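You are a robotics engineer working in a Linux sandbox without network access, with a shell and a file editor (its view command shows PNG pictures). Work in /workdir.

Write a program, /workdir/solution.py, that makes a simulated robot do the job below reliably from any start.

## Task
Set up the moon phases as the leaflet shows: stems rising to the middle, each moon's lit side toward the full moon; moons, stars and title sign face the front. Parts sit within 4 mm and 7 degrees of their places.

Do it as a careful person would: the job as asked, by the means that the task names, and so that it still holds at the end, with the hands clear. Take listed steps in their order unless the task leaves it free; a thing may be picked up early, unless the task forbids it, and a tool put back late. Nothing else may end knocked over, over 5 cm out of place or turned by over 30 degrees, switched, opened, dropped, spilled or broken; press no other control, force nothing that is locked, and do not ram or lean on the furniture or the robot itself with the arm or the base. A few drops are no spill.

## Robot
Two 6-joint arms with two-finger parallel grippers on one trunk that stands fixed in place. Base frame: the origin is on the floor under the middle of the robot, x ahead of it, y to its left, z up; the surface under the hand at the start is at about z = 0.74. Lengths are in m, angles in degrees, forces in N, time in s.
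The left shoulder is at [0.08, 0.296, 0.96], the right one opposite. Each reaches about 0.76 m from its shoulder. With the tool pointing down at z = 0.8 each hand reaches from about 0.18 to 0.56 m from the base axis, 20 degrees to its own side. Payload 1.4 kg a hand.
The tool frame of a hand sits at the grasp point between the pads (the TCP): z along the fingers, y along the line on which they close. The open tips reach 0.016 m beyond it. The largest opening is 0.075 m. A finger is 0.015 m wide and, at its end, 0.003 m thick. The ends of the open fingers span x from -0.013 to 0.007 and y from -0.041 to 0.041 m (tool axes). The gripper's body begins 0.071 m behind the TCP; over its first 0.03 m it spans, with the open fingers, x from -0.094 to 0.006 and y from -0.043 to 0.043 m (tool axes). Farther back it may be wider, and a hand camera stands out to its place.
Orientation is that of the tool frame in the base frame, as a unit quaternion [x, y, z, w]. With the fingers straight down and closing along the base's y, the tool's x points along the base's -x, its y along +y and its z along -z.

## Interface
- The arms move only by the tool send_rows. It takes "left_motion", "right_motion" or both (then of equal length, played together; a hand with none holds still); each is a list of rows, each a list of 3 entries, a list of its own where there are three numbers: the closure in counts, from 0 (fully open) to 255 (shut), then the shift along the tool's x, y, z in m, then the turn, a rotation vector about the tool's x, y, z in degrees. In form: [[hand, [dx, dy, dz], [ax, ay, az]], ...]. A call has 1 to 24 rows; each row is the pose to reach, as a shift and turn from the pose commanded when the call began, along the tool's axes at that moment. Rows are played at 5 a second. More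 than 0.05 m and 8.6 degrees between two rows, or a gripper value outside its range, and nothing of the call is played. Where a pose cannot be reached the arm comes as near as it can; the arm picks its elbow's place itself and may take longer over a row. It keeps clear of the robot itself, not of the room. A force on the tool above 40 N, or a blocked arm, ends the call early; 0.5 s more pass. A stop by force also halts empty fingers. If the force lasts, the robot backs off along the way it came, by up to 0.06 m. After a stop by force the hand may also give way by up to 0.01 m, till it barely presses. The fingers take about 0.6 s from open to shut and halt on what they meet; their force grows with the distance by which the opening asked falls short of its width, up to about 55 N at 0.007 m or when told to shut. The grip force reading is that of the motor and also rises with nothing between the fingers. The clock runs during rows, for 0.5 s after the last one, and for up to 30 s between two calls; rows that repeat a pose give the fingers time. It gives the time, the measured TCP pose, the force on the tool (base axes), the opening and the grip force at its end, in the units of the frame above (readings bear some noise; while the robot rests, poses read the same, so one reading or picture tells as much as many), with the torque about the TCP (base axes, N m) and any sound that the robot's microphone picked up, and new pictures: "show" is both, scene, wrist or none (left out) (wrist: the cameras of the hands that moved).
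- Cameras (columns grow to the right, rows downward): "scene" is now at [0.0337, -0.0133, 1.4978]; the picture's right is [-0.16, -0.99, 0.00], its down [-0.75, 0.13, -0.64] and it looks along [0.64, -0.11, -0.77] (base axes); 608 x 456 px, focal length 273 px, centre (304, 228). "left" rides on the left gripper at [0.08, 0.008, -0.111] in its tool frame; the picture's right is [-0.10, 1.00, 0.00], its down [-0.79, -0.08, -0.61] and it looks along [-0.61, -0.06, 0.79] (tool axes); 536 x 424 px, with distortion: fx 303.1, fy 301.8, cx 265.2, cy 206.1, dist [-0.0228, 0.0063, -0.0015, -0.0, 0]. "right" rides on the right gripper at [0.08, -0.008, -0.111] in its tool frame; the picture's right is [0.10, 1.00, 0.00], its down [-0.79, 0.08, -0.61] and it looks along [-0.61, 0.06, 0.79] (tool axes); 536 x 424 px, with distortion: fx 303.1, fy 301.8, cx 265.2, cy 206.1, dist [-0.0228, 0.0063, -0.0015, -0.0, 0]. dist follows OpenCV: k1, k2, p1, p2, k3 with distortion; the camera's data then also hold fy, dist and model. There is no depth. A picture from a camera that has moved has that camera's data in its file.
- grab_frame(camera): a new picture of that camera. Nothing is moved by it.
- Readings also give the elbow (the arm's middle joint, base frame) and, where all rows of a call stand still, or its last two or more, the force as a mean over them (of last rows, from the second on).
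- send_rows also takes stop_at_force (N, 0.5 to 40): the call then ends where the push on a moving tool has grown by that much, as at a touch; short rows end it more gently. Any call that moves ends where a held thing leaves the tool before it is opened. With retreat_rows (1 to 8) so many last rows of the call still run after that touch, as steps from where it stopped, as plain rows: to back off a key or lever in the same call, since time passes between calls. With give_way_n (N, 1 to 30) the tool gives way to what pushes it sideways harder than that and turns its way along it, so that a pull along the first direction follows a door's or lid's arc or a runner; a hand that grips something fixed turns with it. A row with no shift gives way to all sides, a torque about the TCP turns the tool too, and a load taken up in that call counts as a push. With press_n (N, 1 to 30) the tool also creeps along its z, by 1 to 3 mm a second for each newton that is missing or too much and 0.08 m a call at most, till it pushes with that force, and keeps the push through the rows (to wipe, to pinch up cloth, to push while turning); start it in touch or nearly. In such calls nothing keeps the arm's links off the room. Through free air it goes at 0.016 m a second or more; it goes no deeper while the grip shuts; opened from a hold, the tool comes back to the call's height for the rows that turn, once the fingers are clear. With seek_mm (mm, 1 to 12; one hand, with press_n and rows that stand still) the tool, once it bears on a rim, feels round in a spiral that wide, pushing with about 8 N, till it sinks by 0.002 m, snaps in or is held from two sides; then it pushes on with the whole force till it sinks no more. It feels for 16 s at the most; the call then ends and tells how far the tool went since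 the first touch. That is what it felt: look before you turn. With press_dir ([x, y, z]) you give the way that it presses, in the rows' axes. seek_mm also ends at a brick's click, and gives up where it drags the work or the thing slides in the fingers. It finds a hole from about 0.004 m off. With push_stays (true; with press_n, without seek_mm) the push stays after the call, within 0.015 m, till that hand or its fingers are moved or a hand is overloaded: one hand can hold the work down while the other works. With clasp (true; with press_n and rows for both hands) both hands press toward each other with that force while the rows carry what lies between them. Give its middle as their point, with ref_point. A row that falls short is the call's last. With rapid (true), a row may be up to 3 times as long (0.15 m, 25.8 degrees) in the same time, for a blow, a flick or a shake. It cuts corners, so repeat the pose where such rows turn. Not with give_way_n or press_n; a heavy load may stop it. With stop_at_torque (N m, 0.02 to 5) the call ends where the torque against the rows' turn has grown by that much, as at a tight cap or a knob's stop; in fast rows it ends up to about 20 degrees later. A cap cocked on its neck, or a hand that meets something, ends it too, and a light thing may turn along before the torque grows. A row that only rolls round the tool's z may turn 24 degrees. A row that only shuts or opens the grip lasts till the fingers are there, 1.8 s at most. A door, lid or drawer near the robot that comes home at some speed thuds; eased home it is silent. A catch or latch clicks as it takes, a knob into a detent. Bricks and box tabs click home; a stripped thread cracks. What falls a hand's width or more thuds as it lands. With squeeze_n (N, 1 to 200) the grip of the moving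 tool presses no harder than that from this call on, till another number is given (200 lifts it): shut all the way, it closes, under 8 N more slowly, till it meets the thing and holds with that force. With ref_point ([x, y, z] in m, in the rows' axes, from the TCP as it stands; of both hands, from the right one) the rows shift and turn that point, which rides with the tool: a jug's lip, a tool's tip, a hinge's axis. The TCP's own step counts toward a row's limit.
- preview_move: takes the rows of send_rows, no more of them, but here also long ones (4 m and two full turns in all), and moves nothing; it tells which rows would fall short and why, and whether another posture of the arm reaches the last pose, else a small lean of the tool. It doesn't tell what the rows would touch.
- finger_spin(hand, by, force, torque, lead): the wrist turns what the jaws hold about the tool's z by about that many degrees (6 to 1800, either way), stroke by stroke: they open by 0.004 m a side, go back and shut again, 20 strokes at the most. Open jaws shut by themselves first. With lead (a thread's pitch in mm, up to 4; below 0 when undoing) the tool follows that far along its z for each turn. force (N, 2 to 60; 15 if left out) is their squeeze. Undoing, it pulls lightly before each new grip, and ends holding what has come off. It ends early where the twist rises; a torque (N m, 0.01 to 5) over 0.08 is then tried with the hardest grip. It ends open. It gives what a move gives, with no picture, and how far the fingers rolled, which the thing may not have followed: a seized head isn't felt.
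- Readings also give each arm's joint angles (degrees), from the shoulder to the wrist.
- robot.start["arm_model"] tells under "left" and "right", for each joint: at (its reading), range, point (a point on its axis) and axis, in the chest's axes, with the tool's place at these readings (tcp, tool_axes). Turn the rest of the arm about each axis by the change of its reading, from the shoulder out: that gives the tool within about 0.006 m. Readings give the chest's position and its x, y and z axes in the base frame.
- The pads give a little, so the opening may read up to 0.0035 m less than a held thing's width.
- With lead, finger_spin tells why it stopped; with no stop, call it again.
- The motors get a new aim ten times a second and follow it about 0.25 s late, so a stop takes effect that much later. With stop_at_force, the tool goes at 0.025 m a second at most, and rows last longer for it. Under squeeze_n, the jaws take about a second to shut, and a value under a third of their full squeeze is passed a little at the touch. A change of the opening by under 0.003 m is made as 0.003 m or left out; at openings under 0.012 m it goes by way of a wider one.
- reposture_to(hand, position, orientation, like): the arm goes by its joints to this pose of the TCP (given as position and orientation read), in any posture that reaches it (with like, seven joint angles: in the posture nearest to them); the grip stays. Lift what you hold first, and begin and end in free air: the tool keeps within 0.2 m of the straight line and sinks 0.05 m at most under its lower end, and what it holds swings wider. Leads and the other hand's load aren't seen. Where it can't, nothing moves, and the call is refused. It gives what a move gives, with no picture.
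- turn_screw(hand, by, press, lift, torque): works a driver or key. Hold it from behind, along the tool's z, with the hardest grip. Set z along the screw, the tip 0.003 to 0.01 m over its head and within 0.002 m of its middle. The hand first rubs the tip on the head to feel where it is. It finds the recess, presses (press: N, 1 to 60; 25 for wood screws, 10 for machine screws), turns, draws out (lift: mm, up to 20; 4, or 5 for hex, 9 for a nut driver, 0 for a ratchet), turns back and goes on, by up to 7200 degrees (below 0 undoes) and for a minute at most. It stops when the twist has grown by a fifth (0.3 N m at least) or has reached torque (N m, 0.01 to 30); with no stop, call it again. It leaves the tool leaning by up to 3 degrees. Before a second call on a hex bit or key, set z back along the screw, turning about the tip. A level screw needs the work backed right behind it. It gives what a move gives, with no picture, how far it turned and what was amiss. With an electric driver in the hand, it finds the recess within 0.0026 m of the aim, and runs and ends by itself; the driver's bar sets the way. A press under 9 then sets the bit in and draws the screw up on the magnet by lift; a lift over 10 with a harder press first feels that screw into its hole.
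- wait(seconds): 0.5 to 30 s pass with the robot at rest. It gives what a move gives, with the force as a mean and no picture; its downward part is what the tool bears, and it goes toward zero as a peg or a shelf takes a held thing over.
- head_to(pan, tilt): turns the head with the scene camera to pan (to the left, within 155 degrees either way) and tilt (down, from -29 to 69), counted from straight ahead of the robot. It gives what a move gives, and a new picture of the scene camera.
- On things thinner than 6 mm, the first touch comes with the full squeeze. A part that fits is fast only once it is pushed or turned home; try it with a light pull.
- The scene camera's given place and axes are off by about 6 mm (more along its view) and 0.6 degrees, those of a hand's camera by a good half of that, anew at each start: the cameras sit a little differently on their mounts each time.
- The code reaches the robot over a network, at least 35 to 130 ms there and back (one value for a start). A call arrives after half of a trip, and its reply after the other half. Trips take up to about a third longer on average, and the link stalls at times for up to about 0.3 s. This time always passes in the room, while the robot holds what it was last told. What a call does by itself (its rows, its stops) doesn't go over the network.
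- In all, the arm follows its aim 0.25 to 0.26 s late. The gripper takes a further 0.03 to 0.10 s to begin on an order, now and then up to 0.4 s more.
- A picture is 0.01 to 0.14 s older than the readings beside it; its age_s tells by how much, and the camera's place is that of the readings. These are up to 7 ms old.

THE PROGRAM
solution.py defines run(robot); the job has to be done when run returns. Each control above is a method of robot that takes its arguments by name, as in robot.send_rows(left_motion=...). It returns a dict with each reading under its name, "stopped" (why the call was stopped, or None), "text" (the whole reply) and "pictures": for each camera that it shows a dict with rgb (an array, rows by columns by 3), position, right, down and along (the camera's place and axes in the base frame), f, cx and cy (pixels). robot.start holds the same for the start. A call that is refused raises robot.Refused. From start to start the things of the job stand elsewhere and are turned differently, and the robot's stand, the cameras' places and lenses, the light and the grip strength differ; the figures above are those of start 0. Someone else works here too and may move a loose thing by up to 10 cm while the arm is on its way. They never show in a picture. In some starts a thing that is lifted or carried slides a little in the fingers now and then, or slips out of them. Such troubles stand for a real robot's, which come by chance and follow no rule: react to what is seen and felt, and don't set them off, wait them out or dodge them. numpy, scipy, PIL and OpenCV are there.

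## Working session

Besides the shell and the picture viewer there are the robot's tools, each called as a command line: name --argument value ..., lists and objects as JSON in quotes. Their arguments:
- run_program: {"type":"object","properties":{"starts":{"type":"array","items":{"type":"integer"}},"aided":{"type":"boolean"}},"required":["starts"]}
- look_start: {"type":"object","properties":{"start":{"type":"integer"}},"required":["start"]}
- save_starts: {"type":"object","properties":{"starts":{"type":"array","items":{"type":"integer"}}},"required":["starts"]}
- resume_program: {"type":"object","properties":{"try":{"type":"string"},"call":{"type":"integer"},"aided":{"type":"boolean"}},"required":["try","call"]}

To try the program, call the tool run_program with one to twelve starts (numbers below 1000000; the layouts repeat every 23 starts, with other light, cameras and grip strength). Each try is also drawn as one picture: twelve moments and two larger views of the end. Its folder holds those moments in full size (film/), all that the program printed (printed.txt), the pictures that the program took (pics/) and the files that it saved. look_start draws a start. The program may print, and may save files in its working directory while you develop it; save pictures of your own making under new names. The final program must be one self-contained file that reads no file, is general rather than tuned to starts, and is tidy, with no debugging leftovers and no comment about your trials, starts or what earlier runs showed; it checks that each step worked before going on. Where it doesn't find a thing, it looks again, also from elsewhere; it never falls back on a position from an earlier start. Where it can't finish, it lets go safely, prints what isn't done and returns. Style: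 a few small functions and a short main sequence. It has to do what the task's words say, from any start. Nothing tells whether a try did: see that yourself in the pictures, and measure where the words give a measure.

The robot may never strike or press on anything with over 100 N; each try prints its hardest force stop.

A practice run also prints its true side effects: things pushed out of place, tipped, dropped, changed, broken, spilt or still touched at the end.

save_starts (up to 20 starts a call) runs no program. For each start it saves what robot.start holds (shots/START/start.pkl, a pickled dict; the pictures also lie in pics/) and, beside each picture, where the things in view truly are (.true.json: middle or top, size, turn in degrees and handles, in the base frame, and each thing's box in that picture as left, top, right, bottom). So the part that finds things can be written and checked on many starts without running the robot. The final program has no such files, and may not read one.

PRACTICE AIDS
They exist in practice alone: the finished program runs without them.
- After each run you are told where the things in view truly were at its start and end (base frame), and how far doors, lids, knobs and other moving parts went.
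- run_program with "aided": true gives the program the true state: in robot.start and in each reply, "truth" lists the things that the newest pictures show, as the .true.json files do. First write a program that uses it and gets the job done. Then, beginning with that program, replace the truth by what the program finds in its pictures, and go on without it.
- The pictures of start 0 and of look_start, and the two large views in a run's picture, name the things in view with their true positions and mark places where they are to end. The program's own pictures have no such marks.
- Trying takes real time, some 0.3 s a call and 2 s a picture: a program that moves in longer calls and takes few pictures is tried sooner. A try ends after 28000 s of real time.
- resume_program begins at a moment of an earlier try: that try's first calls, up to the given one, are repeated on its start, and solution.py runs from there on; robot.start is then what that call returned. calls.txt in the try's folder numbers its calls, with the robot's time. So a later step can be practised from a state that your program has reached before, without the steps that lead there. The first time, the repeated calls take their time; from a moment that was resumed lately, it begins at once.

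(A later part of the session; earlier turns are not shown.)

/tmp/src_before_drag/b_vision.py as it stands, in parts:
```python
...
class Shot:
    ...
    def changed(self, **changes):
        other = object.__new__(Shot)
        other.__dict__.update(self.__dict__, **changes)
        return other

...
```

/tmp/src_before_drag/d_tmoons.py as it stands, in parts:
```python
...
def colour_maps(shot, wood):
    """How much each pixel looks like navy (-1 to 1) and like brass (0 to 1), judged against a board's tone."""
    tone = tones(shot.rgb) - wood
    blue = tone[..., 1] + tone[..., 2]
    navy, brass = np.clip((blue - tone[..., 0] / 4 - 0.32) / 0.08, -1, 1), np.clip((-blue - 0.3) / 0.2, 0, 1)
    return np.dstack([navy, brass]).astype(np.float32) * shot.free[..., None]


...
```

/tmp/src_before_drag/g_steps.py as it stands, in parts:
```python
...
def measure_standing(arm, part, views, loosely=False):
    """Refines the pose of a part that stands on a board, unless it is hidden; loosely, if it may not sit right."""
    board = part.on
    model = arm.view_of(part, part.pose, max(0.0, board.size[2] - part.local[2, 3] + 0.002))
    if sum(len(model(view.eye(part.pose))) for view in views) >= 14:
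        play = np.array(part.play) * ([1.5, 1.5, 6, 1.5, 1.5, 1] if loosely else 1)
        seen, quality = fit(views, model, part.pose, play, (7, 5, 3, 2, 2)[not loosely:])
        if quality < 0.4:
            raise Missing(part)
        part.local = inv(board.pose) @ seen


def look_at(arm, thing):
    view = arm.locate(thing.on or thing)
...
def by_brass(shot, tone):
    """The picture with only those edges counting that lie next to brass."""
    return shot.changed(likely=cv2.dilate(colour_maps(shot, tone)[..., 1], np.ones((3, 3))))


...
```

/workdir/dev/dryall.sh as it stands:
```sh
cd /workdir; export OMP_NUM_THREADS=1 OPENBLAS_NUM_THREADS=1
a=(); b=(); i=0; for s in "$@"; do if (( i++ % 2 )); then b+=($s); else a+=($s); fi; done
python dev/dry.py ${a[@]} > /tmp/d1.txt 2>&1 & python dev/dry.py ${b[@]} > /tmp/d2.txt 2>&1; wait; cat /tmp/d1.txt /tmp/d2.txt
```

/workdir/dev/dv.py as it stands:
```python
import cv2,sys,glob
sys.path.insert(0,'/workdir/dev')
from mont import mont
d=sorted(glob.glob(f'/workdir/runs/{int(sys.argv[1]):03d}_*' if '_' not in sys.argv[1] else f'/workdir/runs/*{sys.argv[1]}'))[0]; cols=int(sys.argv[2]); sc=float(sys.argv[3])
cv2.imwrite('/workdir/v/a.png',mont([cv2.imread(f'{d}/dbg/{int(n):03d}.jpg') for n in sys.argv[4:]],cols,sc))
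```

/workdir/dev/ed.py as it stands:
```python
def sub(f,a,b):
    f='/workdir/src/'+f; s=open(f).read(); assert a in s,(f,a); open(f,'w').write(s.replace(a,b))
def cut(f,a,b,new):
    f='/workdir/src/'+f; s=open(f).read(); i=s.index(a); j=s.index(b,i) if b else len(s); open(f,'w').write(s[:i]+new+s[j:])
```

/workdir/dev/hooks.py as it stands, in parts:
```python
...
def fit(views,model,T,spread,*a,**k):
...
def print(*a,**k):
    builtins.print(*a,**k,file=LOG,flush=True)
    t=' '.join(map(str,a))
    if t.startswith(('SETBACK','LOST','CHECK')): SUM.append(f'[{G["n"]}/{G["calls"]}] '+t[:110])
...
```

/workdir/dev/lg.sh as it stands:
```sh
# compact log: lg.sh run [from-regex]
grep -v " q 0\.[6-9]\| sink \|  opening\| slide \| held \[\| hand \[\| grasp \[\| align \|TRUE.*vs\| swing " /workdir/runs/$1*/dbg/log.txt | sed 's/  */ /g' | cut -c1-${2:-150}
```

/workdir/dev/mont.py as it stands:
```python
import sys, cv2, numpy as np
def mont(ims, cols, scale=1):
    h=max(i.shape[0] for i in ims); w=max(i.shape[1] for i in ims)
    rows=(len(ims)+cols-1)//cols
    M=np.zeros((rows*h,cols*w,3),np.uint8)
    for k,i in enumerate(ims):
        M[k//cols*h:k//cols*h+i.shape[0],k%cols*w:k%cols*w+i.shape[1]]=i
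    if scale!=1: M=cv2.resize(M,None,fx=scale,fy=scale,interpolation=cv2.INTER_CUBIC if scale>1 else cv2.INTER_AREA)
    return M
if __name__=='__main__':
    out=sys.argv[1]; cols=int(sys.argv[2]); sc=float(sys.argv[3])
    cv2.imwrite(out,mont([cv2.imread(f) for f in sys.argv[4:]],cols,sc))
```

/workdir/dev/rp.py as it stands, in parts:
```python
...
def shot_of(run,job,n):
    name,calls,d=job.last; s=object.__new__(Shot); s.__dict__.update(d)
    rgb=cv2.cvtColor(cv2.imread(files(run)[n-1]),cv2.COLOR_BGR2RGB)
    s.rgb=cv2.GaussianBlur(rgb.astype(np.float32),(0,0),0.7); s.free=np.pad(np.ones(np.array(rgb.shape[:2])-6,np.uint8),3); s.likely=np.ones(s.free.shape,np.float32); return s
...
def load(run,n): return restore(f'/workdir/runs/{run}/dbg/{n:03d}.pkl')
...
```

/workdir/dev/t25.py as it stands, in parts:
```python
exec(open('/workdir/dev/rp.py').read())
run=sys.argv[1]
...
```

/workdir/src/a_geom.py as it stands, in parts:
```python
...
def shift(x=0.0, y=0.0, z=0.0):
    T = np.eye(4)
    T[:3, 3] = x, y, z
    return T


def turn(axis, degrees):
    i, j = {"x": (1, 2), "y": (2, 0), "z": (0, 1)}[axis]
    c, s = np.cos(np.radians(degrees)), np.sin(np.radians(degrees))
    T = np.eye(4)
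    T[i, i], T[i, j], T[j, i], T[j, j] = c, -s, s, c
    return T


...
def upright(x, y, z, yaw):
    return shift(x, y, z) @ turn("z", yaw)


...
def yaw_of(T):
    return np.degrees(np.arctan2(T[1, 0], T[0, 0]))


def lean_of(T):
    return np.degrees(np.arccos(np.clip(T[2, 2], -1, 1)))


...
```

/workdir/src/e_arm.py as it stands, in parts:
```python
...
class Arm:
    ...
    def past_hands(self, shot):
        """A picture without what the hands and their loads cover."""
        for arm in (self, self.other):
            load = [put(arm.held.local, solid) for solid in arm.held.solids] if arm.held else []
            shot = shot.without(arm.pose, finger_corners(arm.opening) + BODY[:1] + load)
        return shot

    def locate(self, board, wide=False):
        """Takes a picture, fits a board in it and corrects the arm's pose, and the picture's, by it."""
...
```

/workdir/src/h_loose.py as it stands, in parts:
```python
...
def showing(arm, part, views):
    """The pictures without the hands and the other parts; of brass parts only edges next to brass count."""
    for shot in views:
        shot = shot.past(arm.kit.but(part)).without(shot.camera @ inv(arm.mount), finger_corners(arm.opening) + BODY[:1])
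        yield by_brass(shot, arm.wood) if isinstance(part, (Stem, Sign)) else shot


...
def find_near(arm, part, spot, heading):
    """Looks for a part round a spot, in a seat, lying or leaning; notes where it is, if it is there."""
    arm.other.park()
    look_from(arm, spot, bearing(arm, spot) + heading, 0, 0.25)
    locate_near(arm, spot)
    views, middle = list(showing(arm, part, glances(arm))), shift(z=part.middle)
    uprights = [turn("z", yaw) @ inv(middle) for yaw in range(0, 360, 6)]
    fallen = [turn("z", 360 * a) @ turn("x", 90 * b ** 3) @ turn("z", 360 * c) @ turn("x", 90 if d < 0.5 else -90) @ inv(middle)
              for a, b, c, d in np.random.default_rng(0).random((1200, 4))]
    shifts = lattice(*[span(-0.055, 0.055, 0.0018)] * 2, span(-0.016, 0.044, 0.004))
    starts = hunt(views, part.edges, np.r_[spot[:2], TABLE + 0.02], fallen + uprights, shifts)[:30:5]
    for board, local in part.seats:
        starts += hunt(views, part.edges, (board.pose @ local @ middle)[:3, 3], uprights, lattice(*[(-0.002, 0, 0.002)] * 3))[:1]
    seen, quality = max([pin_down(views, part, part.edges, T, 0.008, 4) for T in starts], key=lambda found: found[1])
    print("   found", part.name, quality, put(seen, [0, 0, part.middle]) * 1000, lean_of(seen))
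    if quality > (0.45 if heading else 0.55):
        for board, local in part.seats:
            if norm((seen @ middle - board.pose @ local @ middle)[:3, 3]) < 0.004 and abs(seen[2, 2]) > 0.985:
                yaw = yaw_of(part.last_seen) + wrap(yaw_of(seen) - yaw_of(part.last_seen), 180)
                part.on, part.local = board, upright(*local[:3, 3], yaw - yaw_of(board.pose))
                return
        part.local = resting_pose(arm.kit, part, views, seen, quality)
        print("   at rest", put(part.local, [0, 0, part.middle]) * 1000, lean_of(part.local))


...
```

```bash
cd /workdir && bash dev/lg.sh 056 170 | grep -v "new spot\|   lit \|final" | head -150
```

```text
SETBACK resync right
PART 0 16 title sign
 found title sign 0.7969348659003831 [292.77 -79.43 741.93] 89.2243882213784
 flat 0.7624521072796935
 at rest [292.75 -79.62 742.03] 90.00248801959509
 TRUE title sign [299. -77. 742.] 90
drag title sign right [288.61 -78.12 760.49] [-35.36 35.36 0. ] [-0. -0.26 -0.97]
 [8] r loose 0.52 3 [-0.1 -2.3 -0.6 1.2 0.4 0.8]
 [9] r loose 0.55 [-0.6 -0.6 0.4 -0. -0.2 -0. ]
 [10] r loose 0.55 [-0.4 -0.2 -0.3 0. 0.1 0. ]
 [10] r dragged [-28.7 19.2 -8.7 3.9 1.9 0.1]
SETBACK the title sign is not where it was
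 tight way right -0.002 clear 0.003 at 0.0 arms 0.197 fix in travel
PART 47 16 title sign
 found title sign 0.6548117154811716 [272.66 -56.48 756.6 ] 82.33970685401249
 flat 0.66797318640849
 at rest [278.72 -53.94 741.74] 89.93497135238245
retrieve title sign right True [-42.43 13.79 14. ] [ 0.17 0. -0.98]
 [18] r loose 0.23 3 [ 2.5 8. -1.9 -0.3 0.6 2.2]
SETBACK the title sign is not where it was
PART 82 16 title sign
 found title sign 0.7994579446726832 [278.41 -54.24 743.49] 86.95980654010674
 flat 0.7199677799853329
 at rest [278.61 -53.75 742.07] 90.00931803769464
retrieve title sign left True [-42.43 13.79 14. ] [-0.17 0. -0.98]
 [26] l loose 0.85 3 [-2.1 1.1 1.5 0.6 0.5 -0.1]
 [27] l loose 0.94 [ 0. -0.1 0.3 -0.1 -0.1 -0. ]
 [28] l loose 0.86 [-0.1 -0.2 -0.1 -0.1 -0.1 0. ]
hand over [0.34 0.06 1. ] 0 [21.04 -0. 32.91] 0.004 10.000000000000012
 [31] r loose 0.13 3 [ 8.1 -2. 3. -0.3 -1.5 -0.5]
SETBACK the title sign is not where it was
PART 150 16 title sign
hand over [0.34 0.06 1. ] 0 [21.04 -0. 32.91] 0.004 10.000000000000012
 [34] r loose 0.18 3 [ 3.5 -8.3 5.4 -1. 2.8 -2.4]
SETBACK the title sign is not where it was
PART 184 16 title sign
 found title sign 0.8748722394307454 [518.11 -40.31 735.95] 90.1867913744019
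 flat 0.8275793768038415
 at rest [514.91 -42.69 741.85] 90.01129176417842
 TRUE title sign [523. -39. 742.] 90
retrieve title sign left True [-44.79 13.16 14. ] [-0.34 0. -0.94]
 [42] l loose 0.92 3 [-2.9 0.7 -4.3 -0.6 0.1 -0.8]
 [43] l loose 0.88 [-0.3 -0.4 0.4 -0.1 0. -0.1]
 [44] l loose 0.85 [ 0.3 0.1 -0.5 -0.1 -0. 0. ]
hand over [ 0.34 -0.06 1. ] 0 [21.04 -0. 32.91] 0.004 10.000000000000012
 [47] r loose 0.26 3 [-0.1 -6. -2.7 0.4 -0.7 -0.6]
SETBACK the title sign is not where it was
PART 245 16 title sign
hand over [ 0.34 -0.06 1. ] 0 [21.04 -0. 32.91] 0.004 10.000000000000012
 [50] r loose 0.29 3 [ 5.7 -8. 8.2 -0. 0.4 -1.2]
SETBACK the title sign is not where it was
PART 271 16 title sign
hand over [ 0.34 -0.06 1. ] 0 [21.04 -0. 32.91] 0.004 10.000000000000012
 [53] r loose 0.27 3 [ 8.1 -7.8 8.2 -0.1 -2.2 -1. ]
SETBACK the title sign is not where it was
 lit full moon 0.0 0.0
 lit gibbous moon 41.308377700776894 -43.48815258284253
 lit gibbous moon 44.26129568109464 -41.834703361714396
 lit half moon 89.61870457550927 -65.03794687646187
 lit half moon 83.58772996661511 -76.2581524484799
 lit crescent moon 137.0162945132842 92.2393193926163
 lit crescent moon 145.2846521469956 91.36901436012315
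PART 326 7 full moon
 twist full moon right 0.009 tilt 0 [-0. 0. 0.05] 2.396794568077837 2.396794568077837 0.9523368949243579
SETBACK the full moon is not where it was
PART 338 7 full moon
 found full moon 0.5579811698512027 [357.46 -72.67 890.44] 10.886331583615174
 flat 0.23250114187902335
 at rest [366.78 -65.68 874.19] 10.886331583615174
retrieve full moon left False [-2.05 0. 52.64] [-0.29 -0.18 -0.94]
 [63] l stand q 0.54 [-8.4 -9.9 17.6 0.9 -1.1 -0.3]
 [66] l loose 0.28 3 [13.1 -6.7 8. 0.5 -0.4 -2. ]
SETBACK the full moon is not where it was
PART 370 7 full moon
 [67] r stand q 0.34 [ 0. 0. 0. 0. -0. 0.]
 found full moon 0.38768974304199216 [485.64 265.44 796.87] 7.4181038774033565
 found full moon 0.4852382780060055 [317.2 -53.59 750.47] 105.35626920443144
 [75] l stand q 0.59 [-4.8 -4.1 -0.8 -0. -0. 0.9]
 found full moon 0.5199588537216187 [473.43 273.34 790.65] 9.197969836429936
 found full moon 0.4998311290034541 [577.21 25.95 794.12] 67.06691215385592
 found full moon 0.7781049013137817 [358.11 -70.9 889.86] 5.322891516215288
 flat 0.20840623293071986
 at rest [349.92 -56. 879.33] 5.322891516215288
retrieve full moon left False [-3.44 0. 51.91] [-0.55 -0.09 -0.83]
 [87] l stand q 0.58 [-3.6 -0. 0.4 -0.2 0.8 0.3]
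 [90] l loose 0.42 3 [-11.5 -8.6 1.3 -2.3 -0.2 -1.1]
 [91] l loose 0.29 [ 0. 1.1 -0.1 -0.2 0. -0. ]
 [92] l loose 0.25 [ 0.1 1.2 -0.1 -0.2 0. -0. ]
SETBACK the full moon is not where it was
TEXT 450 right hand out of reach, approached as far as the arm can: row 3 (row 3: joint 4 at its end (1 is at the shoulder); short by 0.005 m and 0.0 degrees)
PART 455 7 full moon
 [93] r stand q 0.44 [ 0. 0. 0. -0. 0. -0.]
 found full moon 0.5436906417210897 [352.36 -72.04 884.16] 2.835049114160334
 found full moon 0.6631103665957897 [352.52 -73.72 888.5 ] 5.909670510270572
 flat 0.28167071342468264
 at rest [367.77 -68.97 876.47] 5.909670510270572
retrieve full moon left False [ 2.05 -0. 52.64] [-0.32 -0.1 -0.94]
 [101] l stand q 0.56 [-5.8 -2.5 -0.3 0.1 1. -0.4]
 [104] l loose 0.37 3 [ 11.3 -8.5 -10.7 -2.5 0.4 -0.3]
 [105] l loose 0.53 [-0.1 -2.4 0. 0.5 0. -0.1]
 [106] l loose 0.29 [-0.2 -1. 0.2 0.3 -0. 0.1]
SETBACK the full moon is not where it was
PART 511 7 full moon
 [107] r stand q 0.37 [ 0. 0. 0. 0. 0. -0.]
 found full moon 0.4844932136954842 [350.16 -75.17 891.57] 4.265082969988302
 found full moon 0.48926742919190913 [351.82 -74.67 889.82] 5.971272045843526
 [115] l stand q 0.59 [-5.1 -3.4 -0.9 0. -0.2 0.6]
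 found full moon 0.5537396536933051 [476.45 276.81 789.26] 9.024327692279149
 flat 0.03732260413791822
 at rest [474.35 274.22 791.46] 9.024327692279149
retrieve full moon left False [-0. 1.55 42.8 ] [-0.4 -0.03 -0.91]
 [122] l loose 0.13 3 [6.2 4.1 8.2 1.5 0.5 0.3]
SETBACK the full moon is not where it was
PART 562 7 full moon
 [123] l moon rack q 1.00 [ 0.9 -0.9 1. 0.1 -0. 0.2]
 found full moon 0.34639914830525714 [539.78 280. 755. ] 76.04609161878535
 found full moon 0.46231996560398536 [581.37 -11.64 802.81] 74.97053000238722
 [131] l moon rack q 1.00 [ 2.6 -1.4 1.4 0.1 -0.3 0.1]
 found full moon 0.3012961634883174 [527.67 279.02 762.33] 86.81614632139312
 found full moon 0.4437111821667901 [485. 46.56 747.8 ] 87.41188337660239
 [139] r stand q 0.47 [-1.4 1.3 -0.7 0.6 -1.1 -0.7]
 found full moon 0.44597865553463206 [348.86 -70.54 879.86] 4.999876821420415
 [143] l moon rack q 1.00 [ 3.6 3.1 0.6 0.3 0.3 -0.2]
 found full moon 0.29721605521926553 [534.61 260.29 770.5 ] 154.12167542836627
 found full moon 0.37895642975230276 [478.55 278.06 786.41] 7.072945309398502
 [151] l moon rack q 1.00 [ 1.2 -3. -0.1 0.2 0.2 0.1]
 found full moon 0.2460956573486328 [535.08 263.93 744.93] 101.61292702526704
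 found full moon 0.3946279596399378 [468.59 47.74 736.46] 103.06782232045775
 found full moon 0.8823529411764706 [477.89 261.64 779.06] 5.477811893049112
 flat 0.0
 at rest [476.03 243.41 787.06] 5.477811893049112
retrieve full moon left False [-0. -3. 42.2] [-0.44 -0.07 -0.9 ]
 [166] l loose 0.10 3 [ 9.3 13.8 11.4 1. -2.1 -0.3]
SETBACK the full moon is not where it was
PART 679 7 full moon
 found full moon 0.5148241596837198 [582.89 6.3 800.94] 107.1365434516609
 [171] l moon rack q 1.00 [ 2.1 -1.7 1.5 0.2 -0.3 -0.1]
 found full moon 0.4285795557851027 [536.3 262.45 766.96] 74.39054363367512
 found full moon 0.4675259590148926 [480.24 268.7 783.02] 6.315147230192157
 [179] r stand q 0.45 [-1.2 4.8 -4.4 -1.1 -1.3 -0.6]
 found full moon 0.42583816846211753 [348.69 -71.91 893.02] 2.040632531994021
 found full moon 0.40662496154372757 [480.74 279.45 787.99] 3.812019104683319
 found full moon 0.372835426007287 [539.11 266.06 768.21] 62.341538559005606
 found full moon 0.406356925638313 [482.31 40.22 743.75] 88.14252858685283
 found full moon 0.6521656941144894 [346.73 -71.87 887.49] 2.7639339886213317
 flat 0.12899396271832222
 at rest [337.17 -58.12 876.54] 2.7639339886213317
retrieve full moon right False [ 3.86 -0. 51.6 ] [-0.67 -0.02 -0.74]
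 [202] r loose 0.91 3 [13.7 13.4 11.4 1.1 -1.8 -0.2]
 [203] r loose 0.50 [ 0.1 -0.8 -0.3 0. 0. -0. ]
```

```bash
cd /workdir && python dev/dv.py 056_start19 3 0.55 16 17 18 29 30 31 45 46 47
```

```text
(no output)
```

View /workdir/v/a.png

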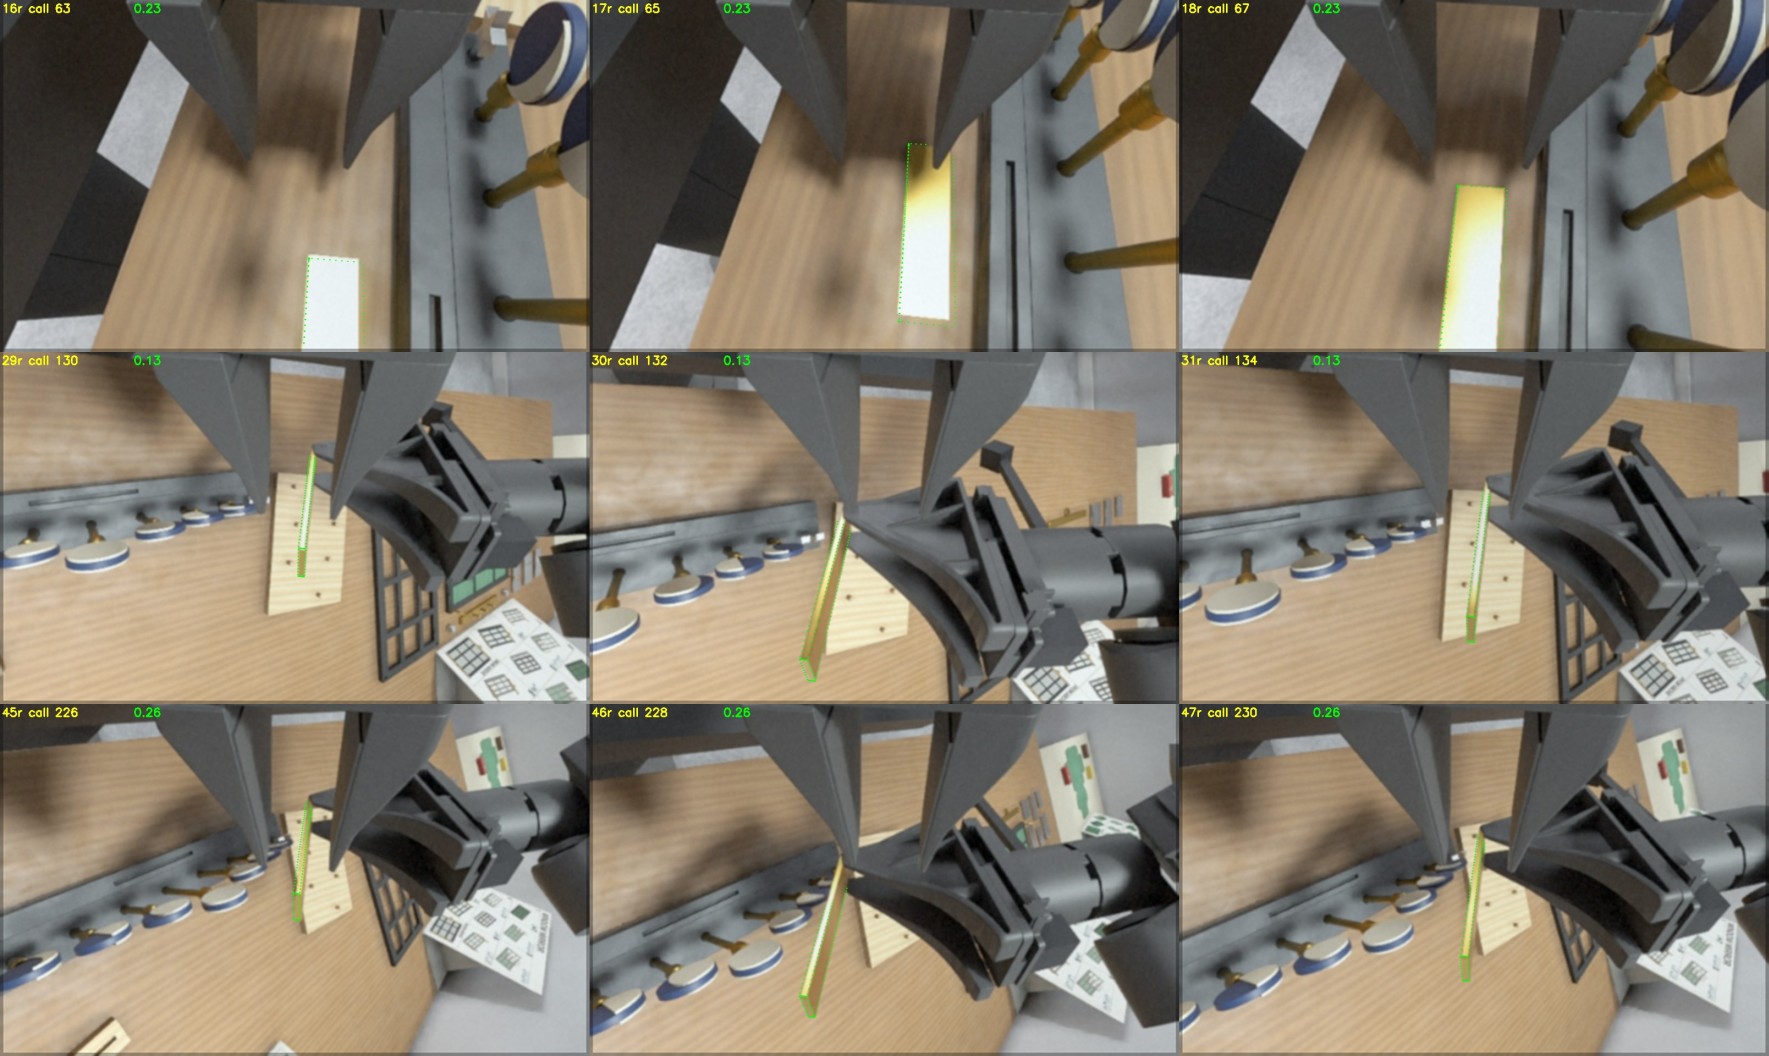

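```bash
cd /workdir && python dev/dv.py 056_start19 3 0.55 54 55 56 57 58 59 60 61 62; grep -n -A12 "SETBACK the title sign is not where it was" runs/056_start19/dbg/log.txt | grep -A12 "^[0-9]*-.*\[54\]" | cut -c1-200 | head -30; grep -A8 "PART 326" runs/056_start19/dbg/log.txt | cut -c1-200; grep -m3 -A1 "final .*moon" runs/056_start19/dbg/log.txt
```

```text
80-  [54] l stand q 0.83 [-7.1  0.1 -2.1 -0.4 -0.   0.7]
81-  [55] l stand q 0.82 [-1.  -0.9  1.  -0.  -0.1  0.1]
82-  [56] r stand q 0.83 [-1.7  4.1 -1.2  0.7 -0.4 -0.4]
83-  [57] r stand q 0.78 [-1.   1.6  2.   0.1 -0.3  0. ]
84-  [57] l final full moon [  1.7   3.8   0.9  -1.   -1.5 177.6]
85-       TRUE full moon [ 1.6  2.7 -0.9] tilt 6 vs 1.1 off 3.4095097732743445
86-  [57] l final gibbous moon [ 0.1 -0.   0.2 -0.9 -0.3  0.7]
87-       TRUE gibbous moon [-0.1  0.4 -1.2] tilt 0 vs 1.0 off 0.5637276693872885
88-  [57] l final gibbous moon [ 0.1  0.6  0.2  1.4  0.2 -0.3]
89-       TRUE gibbous moon [-0.2  0.1 -1.2] tilt 0 vs 1.4 off 0.34581759386816185
90-  [57] l final half moon [-0.2  0.   0.5 -2.   4.1  3. ]
91-       TRUE half moon [-0.1  1.1 -0.4] tilt 4 vs 4.5 off 2.759451207260986
--
PART 326 7 full moon
 twist full moon right 0.009 tilt 0 [-0.    0.    0.05] 2.396794568077837 2.396794568077837 0.9523368949243579
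  [58] r stand q 0.68 [-0.5 -3.5 -4.   0.4 -0.6  0.2]
SETBACK the full moon is not where it was
PART 338 7 full moon
   new spot [455. -90. 752.] 71.5985
   new spot [460.   42.5 752. ] 33.67365
   new spot [520.   42.5 752. ] 29.467623
  [59] r stand q 0.84 [-2.1  3.7 -0.7  0.8 -0.1 -0.2]
  [57] l final full moon [  1.7   3.8   0.9  -1.   -1.5 177.6]
       TRUE full moon [ 1.6  2.7 -0.9] tilt 6 vs 1.1 off 3.4095097732743445
  [57] l final gibbous moon [ 0.1 -0.   0.2 -0.9 -0.3  0.7]
       TRUE gibbous moon [-0.1  0.4 -1.2] tilt 0 vs 1.0 off 0.5637276693872885
  [57] l final gibbous moon [ 0.1  0.6  0.2  1.4  0.2 -0.3]
       TRUE gibbous moon [-0.2  0.1 -1.2] tilt 0 vs 1.4 off 0.34581759386816185
```

View /workdir/v/a.png

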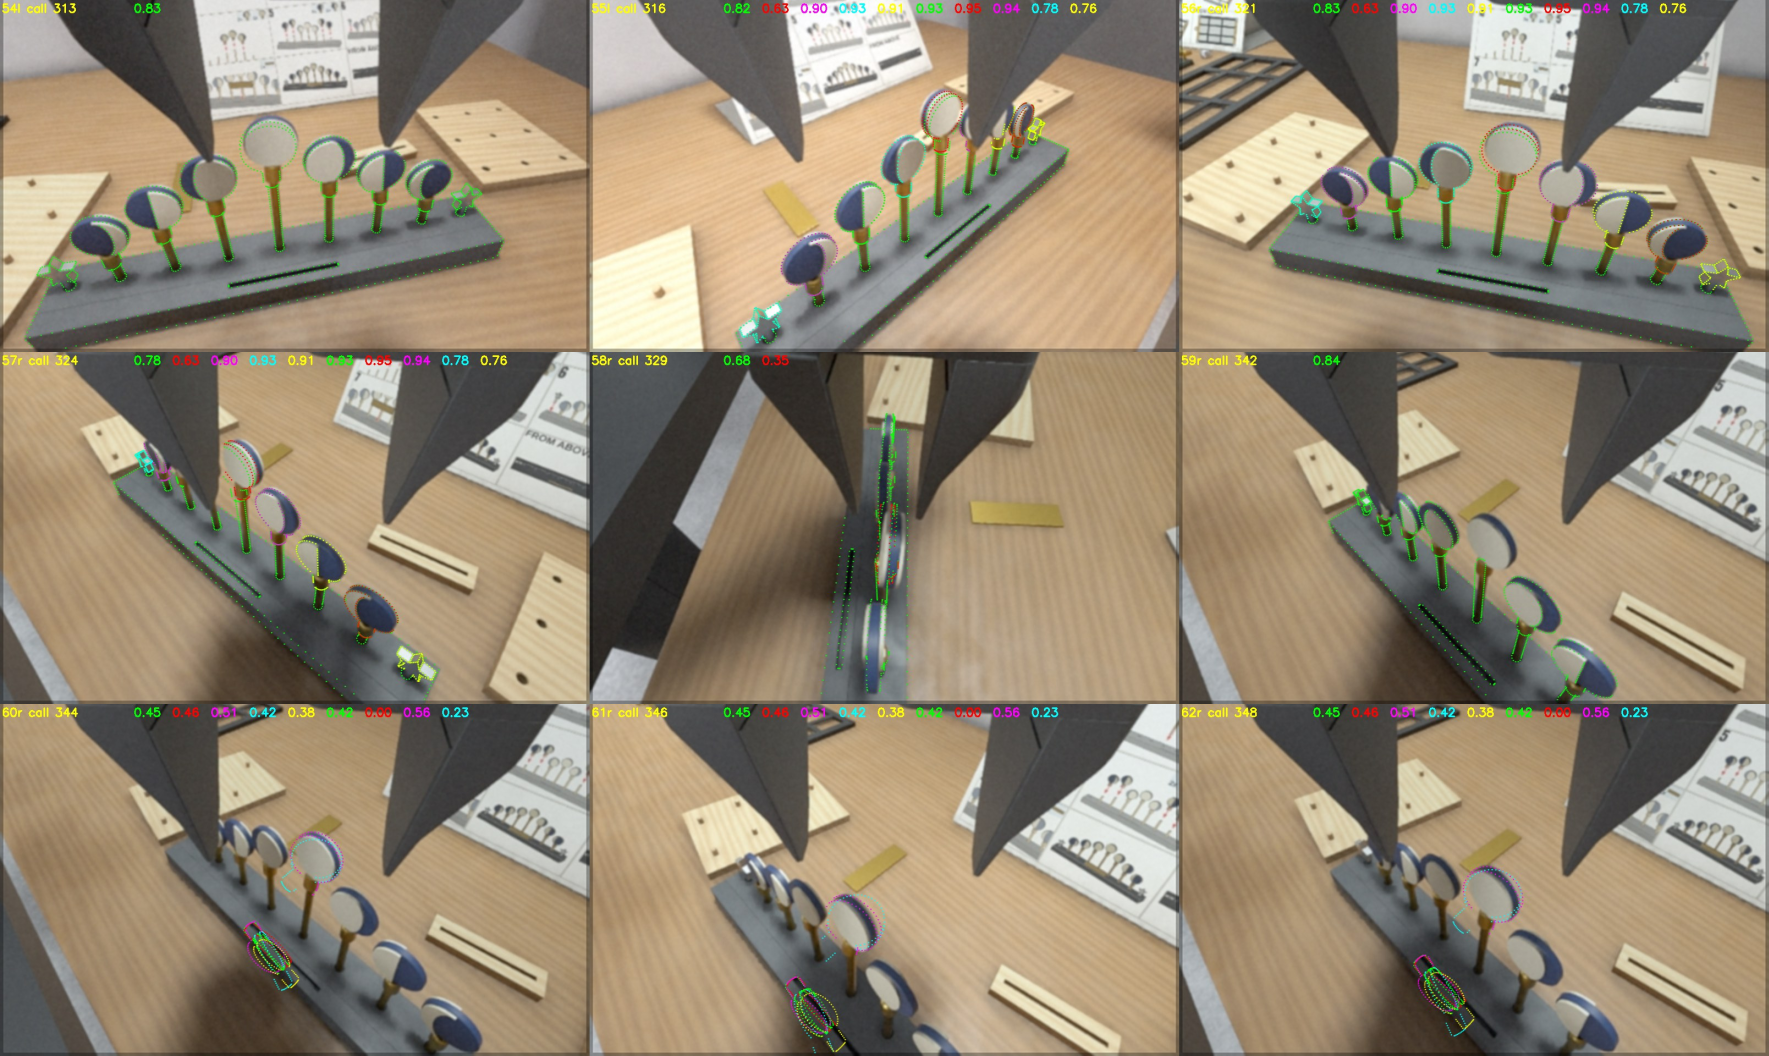

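```bash
cd /workdir && ls runs/056_start19/pics | head -5; python - <<'EOF'
import json,glob,os
for f in sorted(glob.glob('/workdir/runs/056_start19/pics/*.true.json'),key=lambda f:int(os.path.basename(f).split('_')[0]))[:70]:
    T=json.load(open(f)); T=T if isinstance(T,list) else T['things']
    print(os.path.basename(f)[:12],[(t['name'][:9],t['centre'],t['tilt']) for t in T if t['name'] in('full moon','tallest stem')])
EOF
grep -n "TRUE" runs/054_start19/dbg/log.txt | head -3; python dev/dv.py 056_start19 3 0.55 1 5 10 11 19 23 28 35 39
```

```text
1415_scene.json
1415_scene.png
1418_scene.json
1418_scene.png
1421_right.json
56:      TRUE title sign [ 298. -112.  742.] 90
72:      TRUE title sign [ 303. -115.  742.] 90
89:      TRUE title sign [ 303. -115.  742.] 90
```

View /workdir/v/a.png

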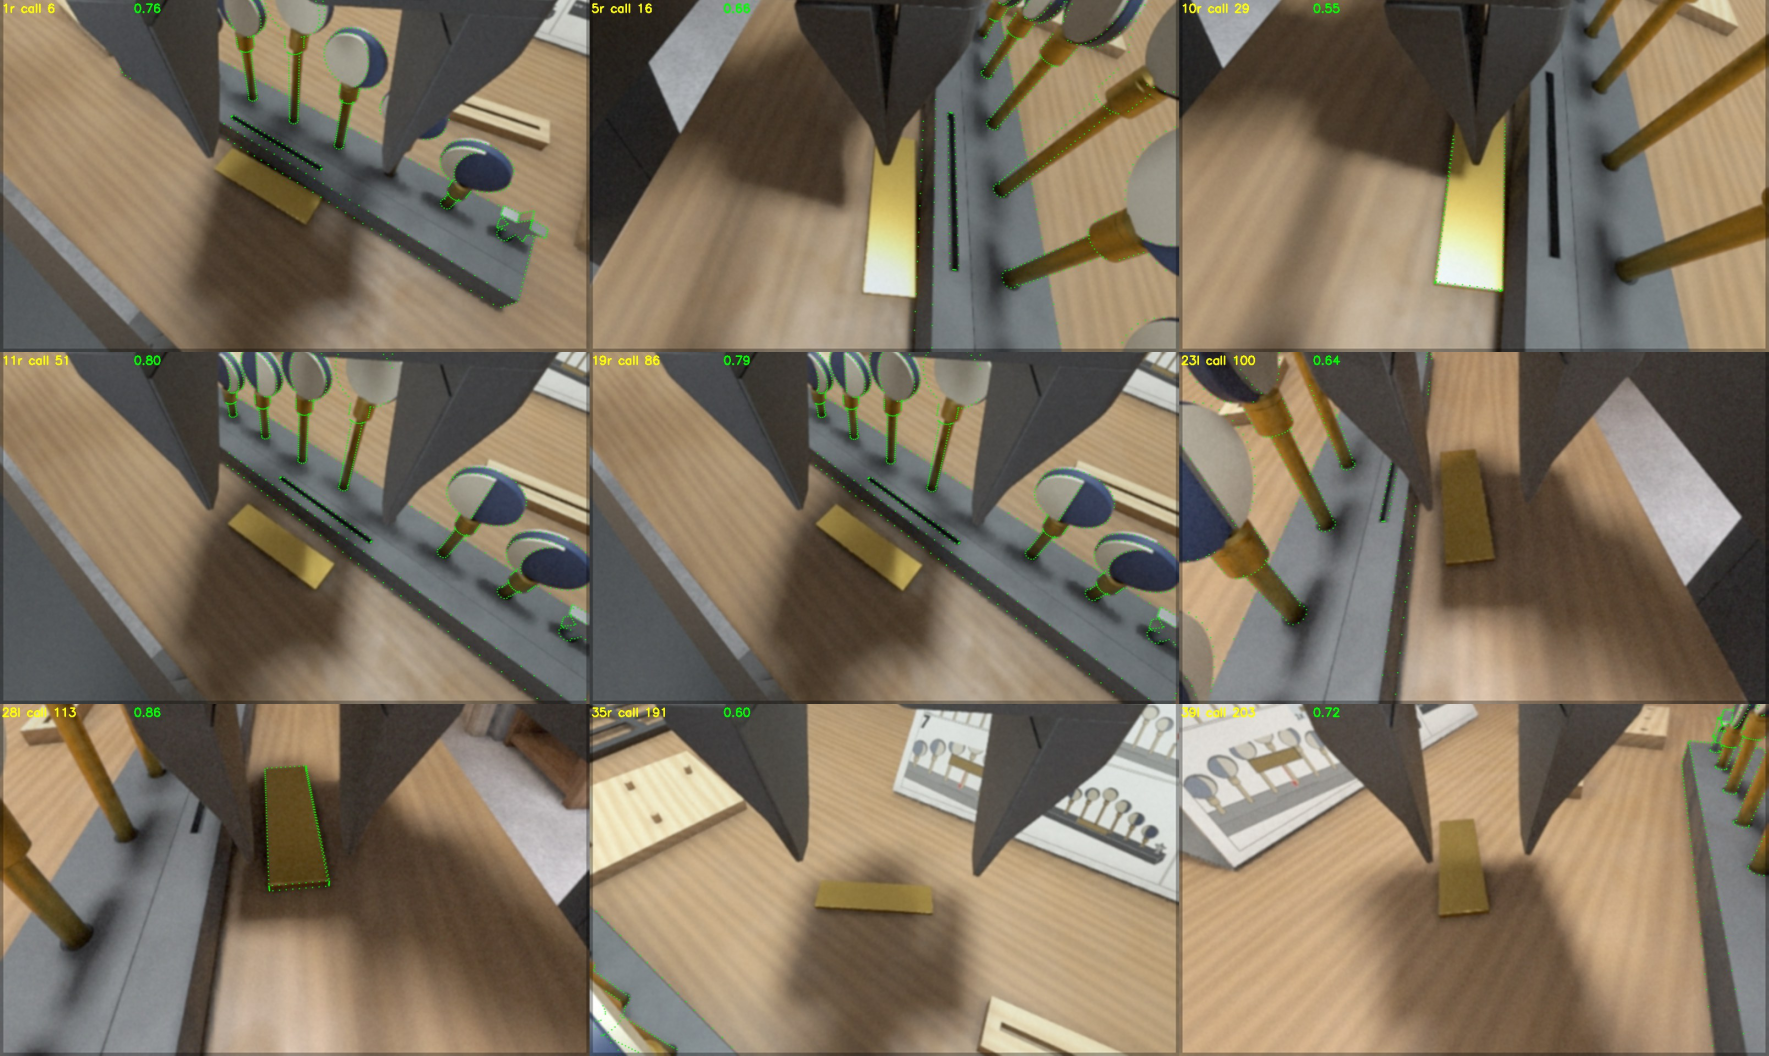

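```bash
cd /workdir && cat > /tmp/e2.py <<'EOF'
exec(open('/workdir/dev/ed.py').read())
sub('g_steps.py','''        seen, quality = fit(views, model, part.pose, play, (7, 5, 3, 2, 2)[not loosely:])
        if quality < 0.4:''','''        seen, quality = fit(views, model, part.pose, play, (7, 5, 3, 2, 2)[not loosely:])
        if part.stem and board is arm.kit.stand and quality < 0.8:
            foot = board.pose @ upright(*put(part.place, [0, 0, -0.03]), yaw_of(part.local))
            tipped = [foot @ turn("z", a) @ turn("x", 4) @ turn("z", -a) @ shift(z=0.03) for a in range(0, 360, 60)]
            seen, quality = max([(seen, quality)] + [fit(views, model, T, play, (5, 3, 2, 2)) for T in tipped],
                                key=lambda found: found[1] + 0.04 * (found[0] is seen))
        if quality < 0.4:''')
sub('h_loose.py','''            if norm((seen @ middle - board.pose @ local @ middle)[:3, 3]) < 0.004 and abs(seen[2, 2]) > 0.985:''','''            miss = ((seen - board.pose @ local) @ middle)[:3, 3]
            if norm(miss) < 0.018 and norm(np.cross(miss, views[-1].camera[:3, 2])) < 0.009 and abs(seen[2, 2]) > 0.975:''')
sub('g_steps.py','''    """The picture with only those edges counting that lie next to brass."""
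    return shot.changed(likely=cv2.dilate(colour_maps(shot, tone)[..., 1], np.ones((3, 3))))''','''    """The picture with only those edges counting that lie next to brass or its glare."""
    return shot.changed(likely=cv2.dilate(colour_maps(shot, tone)[..., 1] + (shot.rgb[..., 1] > 235) * shot.free, np.ones((3, 3))))''')
EOF
python /tmp/e2.py; cat > /tmp/t.py <<'EOF'
exec(open('/workdir/dev/rp.py').read())
run='056_start19'
for n in (16,18,29,31,45,47):
    j=load(run,n); s=shot_of(run,j,n); print(n,np.percentile(s.rgb[...,1],[50,90,97,99,99.9,100]))
def loc(n,name=None):
    j=load(run,n); s=shot_of(run,j,n); a=[a for a in j.arms if a.name==j.last[0]][0]; a.look=lambda:s; a.locate(j.kit.stand); return j,a,a.past_hands(s)
V=[loc(n) for n in (54,55,56,57)]; j,a,_=V[-1]; m=j.kit.moons[0]
for m in j.kit.moons:
    measure_standing(j.arms[0],m,[v[2] for v in V],True); print(m.name,put(m.local-m.place,[0,0,m.middle])*1000,lean_of(m.local))
j,a,s=loc(58); m=j.kit.moons[0]; print(put(m.local-m.place,[0,0,m.middle])*1000)
measure_standing(a,m,[s]); print(m.name,put(m.local-m.place,[0,0,m.middle])*1000,lean_of(m.local))
EOF
python /tmp/t.py
```

```text
16 [ 55.61 137.44 192.68 236.49 239.6  242.04]
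18 [ 61.39 139.57 200.54 239.56 243.1  246.24]
29 [ 86.57 164.09 208.8  223.38 228.94 250.1 ]
31 [ 73.87 147.7  190.58 205.26 214.14 227.73]
45 [ 92.5  163.64 200.55 222.53 231.75 239.77]
47 [ 80.95 155.73 189.8  214.18 223.75 245.13]
  [0] l stand q 0.83 [-7.1  0.1 -2.1 -0.4 -0.   0.7]
  [0] l stand q 0.82 [-1.  -0.9  1.  -0.  -0.1  0.1]
  [0] r stand q 0.83 [-1.7  4.1 -1.2  0.7 -0.4 -0.4]
  [0] r stand q 0.78 [-1.   1.6  2.   0.1 -0.3  0. ]
full moon [2.8  6.5  0.28] 4.737633508548459
gibbous moon [ 0.1  -0.56  0.16] 0.9584086484369727
gibbous moon [ 0.17 -0.3   0.21] 1.406495344288057
half moon [-2.41 -1.35  0.39] 4.531020938539388
half moon [ 1.92 -0.5  -0.08] 3.6760899023051232
crescent moon [-1.7  -0.13 -0.32] 3.688109302599494
crescent moon [ 1.66 -0.17 -0.26] 3.7111969847429407
  [0] r stand q 0.68 [-0.5 -3.5 -4.   0.4 -0.6  0.2]
[1.31 3.15 0.86]
full moon [ 4.34 -1.32 -0.15] 4.274008260873951
```

```bash
cd /workdir && cat > /tmp/e2.py <<'EOF'
exec(open('/workdir/dev/ed.py').read())
sub('g_steps.py','and quality < 0.8:','and quality < (0.8 if loosely else 0.4):')
sub('g_steps.py','(shot.rgb[..., 1] > 235)','(shot.rgb[..., 1] > 228)')
sub('h_loose.py','''    """The pictures without the hands and the other parts; of brass parts only edges next to brass count."""''','''    """The pictures without the hands and the other parts; a stem, or the sign that is sought, is told by its brass."""''')
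sub('h_loose.py','if isinstance(part, (Stem, Sign)) else shot','if isinstance(part, Stem if part.known else (Stem, Sign)) else shot')
EOF
python /tmp/e2.py; grep -n "lit side\|lit_side" src/*.py | head -3; sed -n '/PART 679/,$p' runs/056_start19/dbg/log.txt | grep -v " q 0\.[6-9]\|new spot\|found\| sink\|merits\|TRUE.*vs\|lit \|final" | cut -c1-160 | tail -70
```

```text
src/d_tmoons.py:71:def lit_side_wrong(moon, views, maps):
src/d_tmoons.py:80:    """Finds the moons that stand on their rack and tells each one's phase and lit side."""
src/g_steps.py:165:    """A moon that is heavier on its lit side sags that way, so it is levered a little to its dark side."""
PART 679 7 full moon
  [171] l moon rack q 1.00 [ 2.1 -1.7  1.5  0.2 -0.3 -0.1]
  [179] r stand q 0.45 [-1.2  4.8 -4.4 -1.1 -1.3 -0.6]
   flat 0.12899396271832222
   at rest [337.17 -58.12 876.54] 2.7639339886213317
retrieve full moon right False [ 3.86 -0.   51.6 ] [-0.67 -0.02 -0.74]
  [202] r loose 0.91 3 [13.7 13.4 11.4  1.1 -1.8 -0.2]
  [203] r loose 0.50 [ 0.1 -0.8 -0.3  0.   0.  -0. ]
  [204] r loose 0.75 [ 0.1 -0.2 -0.  -0.2 -0.   0. ]
   opening 0.0091
  [204] r in hand [-0.6  1.1 -0.3 -0.   0.6  0.1]
   place -50
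  [207] r hand [0.74 0.96 0.8 ] 65.0 [ 0.4  0.1 -1.3  0.2 -0.   0. ]
  [207] r align [ 1.1  2.4 15.  -0.1  2.   0.2]
  [209] r hand [0.86 0.92 0.79] 63.0 [-0.1 -0.   0.1 -0.   0.   0. ]
  [209] r align [-0.7 -0.5 -1.2 -0.4 -1.7  0.3]
  [211] r hand [0.74 0.94 0.81] 63.0 [ 0.  0. -0.  0. -0. -0.]
  [211] r align [ 0.4  0.3 -0.6  0.4 -0.3 -0.4]
  [213] r hand [0.76 0.86 0.78] 62.0 [ 0.  0. -0.  0.  0.  0.]
  [213] r seated [ -1.7   0.3 -11.6   0.3  -0.   -0.2]
  [215] r stands [ -0.1  -0.3   0.4   0.6   2.  -50.2]
 twist full moon right 0.009 tilt 0 [ 0.   -0.    0.05] 50.24066609855288 50.24066609855288 0.8991770376682745
  [217] r grasp [-0.4  0.6 27.4  0.4  0.5 -0.3]
  [218] r grasp [-0.7  0.4 -0.7 -0.  -0.5  0.5]
   opening 0.0091
  [219] r in hand [-1.5 -0.2 -0.2  0.3 -0.9  0.4]
  [219] r swing 49.6 [ -0.4   1.3   0.5   2.    1.8 -49.6]
  [220] r swing 0.5 [-1.3  2.7 -1.   0.5  0.4 -0.5]
  [221] r stands [-0.5  0.1 -0.   0.2 -0.5 -0.8]
PART 828 16 title sign
   flat 0.8907600387356586
   at rest [498.81  45.46 741.9 ] 90.0183245164307
      TRUE title sign [501.  48. 742.] 90
retrieve title sign left True [35.21 13.16 14.  ] [-0.34  0.   -0.94]
  [226] l moon rack q 1.00 [ 0.1 -1.5 -0.9  0.3 -0.   0. ]
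  [229] l loose 0.84 3 [-2.1  2.2 -0.4 -1.7  0.1  0.6]
  [230] l loose 0.82 [-0.4  0.5 -0.3 -0.1 -0.  -0.2]
  [231] l loose 0.73 [-0.2  0.3 -0.7 -0.1  0.2 -0.1]
   opening 0.027
  [231] l in hand [-1.   0.9  2.3  0.1 -0.   0.1]
hand over [0.34 0.06 1.06] 0 [-20.  -0.  33.] 0.004 0.0
  [234] r loose 0.34 3 [ 3.1 -4.2  4.2 -7.2 -0.5 -1.4]
SETBACK the title sign is not where it was
PART 889 16 title sign
hand over [0.34 0.06 1.06] 0 [-20.  -0.  33.] 0.004 0.0
  [237] r loose 0.34 3 [  3.7 -11.    7.7  -1.4   1.4   1.4]
SETBACK the title sign is not where it was
PART 916 16 title sign
hand over [0.34 0.06 1.06] 0 [-20.  -0.  33.] 0.004 0.0
  [240] r loose 0.37 3 [  3.6 -10.7   6.   -0.8   1.4   1.6]
  [241] r loose 0.34 [-0.   0.5 -0.1 -0.1 -0.  -0.1]
  [242] r loose 0.34 [-0.1  0.3 -0.1 -0.  -0.  -0.2]
   opening 0.0032
  [242] r in hand [ 0.5 -0.6 -0.4  0.   0.1  0.2]
   place 0
  [245] r hand [0.7  0.81 0.71] 80.0 [ 0.  0.  0.  0. -0. -0.]
  [245] r align [-3.3 -4.7 16.6  0.4 -2.3  0.5]
  [247] r hand [0.73 0.91 0.73] 133.0 [-0.   0.   0.1  0.  -0.1 -0. ]
  [247] r align [ 0.7 -0.  -0.5 -0.2 -0.4  0.2]
  [247] r slot [-0.4  0.2 -2.8 11.6  0.9  0. ]
  [247] r slot [ 0.8  0.5 -1.8 12.   3.5  0.2]
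  [247] r slot [-0.3 -0.5 -2.7 12.6  2.5  0.2]
  [247] r slot [-2.  -1.4 -4.3 12.2 -1.6 -0.1]
  [247] r slot [ 0.1  0.9 -5.3 12.9  2.1  0.2]
  [247] r slot [-2.1 -0.4 -5.9 12.6  1.1  0.2]
  [249] r hand [0.76 0.96 0.72] 87.0 [ 0. -0.  0.  0.  0.  0.]
   ends [-49.72   1.25   2.23  50.27   0.71   3.13]
  [251] r stands [-1.3  0.1  1.4  0.2  0.  -0.4]
        off 0.5821443995032007
CHECK ['half moon 2.0mm yaw 1 tilt 4', 'half moon 2.2mm yaw 1 tilt 3', 'crescent moon 2.2mm yaw -1 tilt 3', 'crescent moon 2.2mm yaw 1 tilt 4', 'title sign 1.0m
```

resume_program --try "048_start19" --call 1347 --aided true

```text
start 19: the program ran to its end; ended at 1867 s after 217 calls; force stops 0; side effects: none; picture: runs/057_start19/film.png
truly, at the start (base frame, m): slate stand middle [0.425, -0.031, 0.753], turned 15.0 degrees; shortest stem middle [0.423, -0.393, 0.769], turned 88.0 degrees; crescent moon middle [0.41, 0.212, 0.783], turned -100.0 degrees; short stem middle [0.49, -0.34, 0.78], turned 88.0 degrees; half moon middle [0.543, 0.262, 0.783], turned 78.0 degrees; tall stem middle [0.551, -0.452, 0.791], turned 88.0 degrees; gibbous moon middle [0.362, 0.291, 0.783], turned -100.0 degrees; tallest stem middle [0.553, -0.398, 0.802], turned 88.0 degrees; full moon middle [0.481, 0.271, 0.783], turned -100.0 degrees; tall stem middle [0.486, -0.45, 0.791], turned 88.0 degrees; gibbous moon middle [0.467, 0.193, 0.783], turned 80.0 degrees; short stem middle [0.555, -0.343, 0.78], turned 88.0 degrees; half moon middle [0.349, 0.212, 0.783], turned 80.0 degrees; shortest stem middle [0.425, -0.338, 0.769], turned 88.0 degrees; crescent moon middle [0.423, 0.291, 0.783], turned -100.0 degrees; star pin middle [0.421, -0.448, 0.772], turned -92.0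 degrees
truly, at the end (base frame, m): slate stand middle [0.348, -0.065, 0.753], turned -90.0 degrees; shortest stem middle [0.359, -0.215, 0.773], turned 106.0 degrees; crescent moon middle [0.359, -0.213, 0.815], turned 89.0 degrees; short stem middle [0.359, -0.165, 0.784], turned -170.0 degrees; half moon middle [0.358, -0.163, 0.837], turned 90.0 degrees; tall stem middle [0.358, -0.015, 0.795], turned 171.0 degrees; gibbous moon middle [0.358, -0.115, 0.858], turned 90.0 degrees; tallest stem middle [0.358, -0.065, 0.806], turned 142.0 degrees; full moon middle [0.358, -0.065, 0.88], turned -89.0 degrees; tall stem middle [0.358, -0.115, 0.795], turned 104.0 degrees; gibbous moon middle [0.358, -0.015, 0.858], turned -88.0 degrees; half moon middle [0.357, 0.033, 0.837], turned -89.0 degrees; crescent moon middle [0.357, 0.083, 0.815], turned -89.0 degrees; star pin middle [0.359, -0.26, 0.776], turned -89.0 degrees; star pin middle [0.357, 0.13, 0.776], turned 90.0 degrees; title sign middle [0.326, -0.066, 0.772], turned -90.0 degrees
[0/0] SETBACK resync right
[10/34] SETBACK the title sign is not where it was
[50/215] CHECK ['half moon 2.0mm yaw 0 tilt 4', 'half moon 2.2mm yaw 1 tilt 3', 'crescent moon 2.2mm yaw -1 tilt 3', 'c
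```

```bash
cd /workdir && bash dev/dryall.sh 0 1 2 3 4 5 6 7 8 9 10 11 12 13 14 15 16 17 18 19 20 21 22 > /tmp/dry.txt 2>&1; grep -c . /tmp/dry.txt; grep "^==\|SETBACK\|Error" /tmp/dry.txt | cut -c1-150
```

```text
Still running in the background as job /tmp/bash_jobs.1000/8af808980b2c (pid 11678).
```

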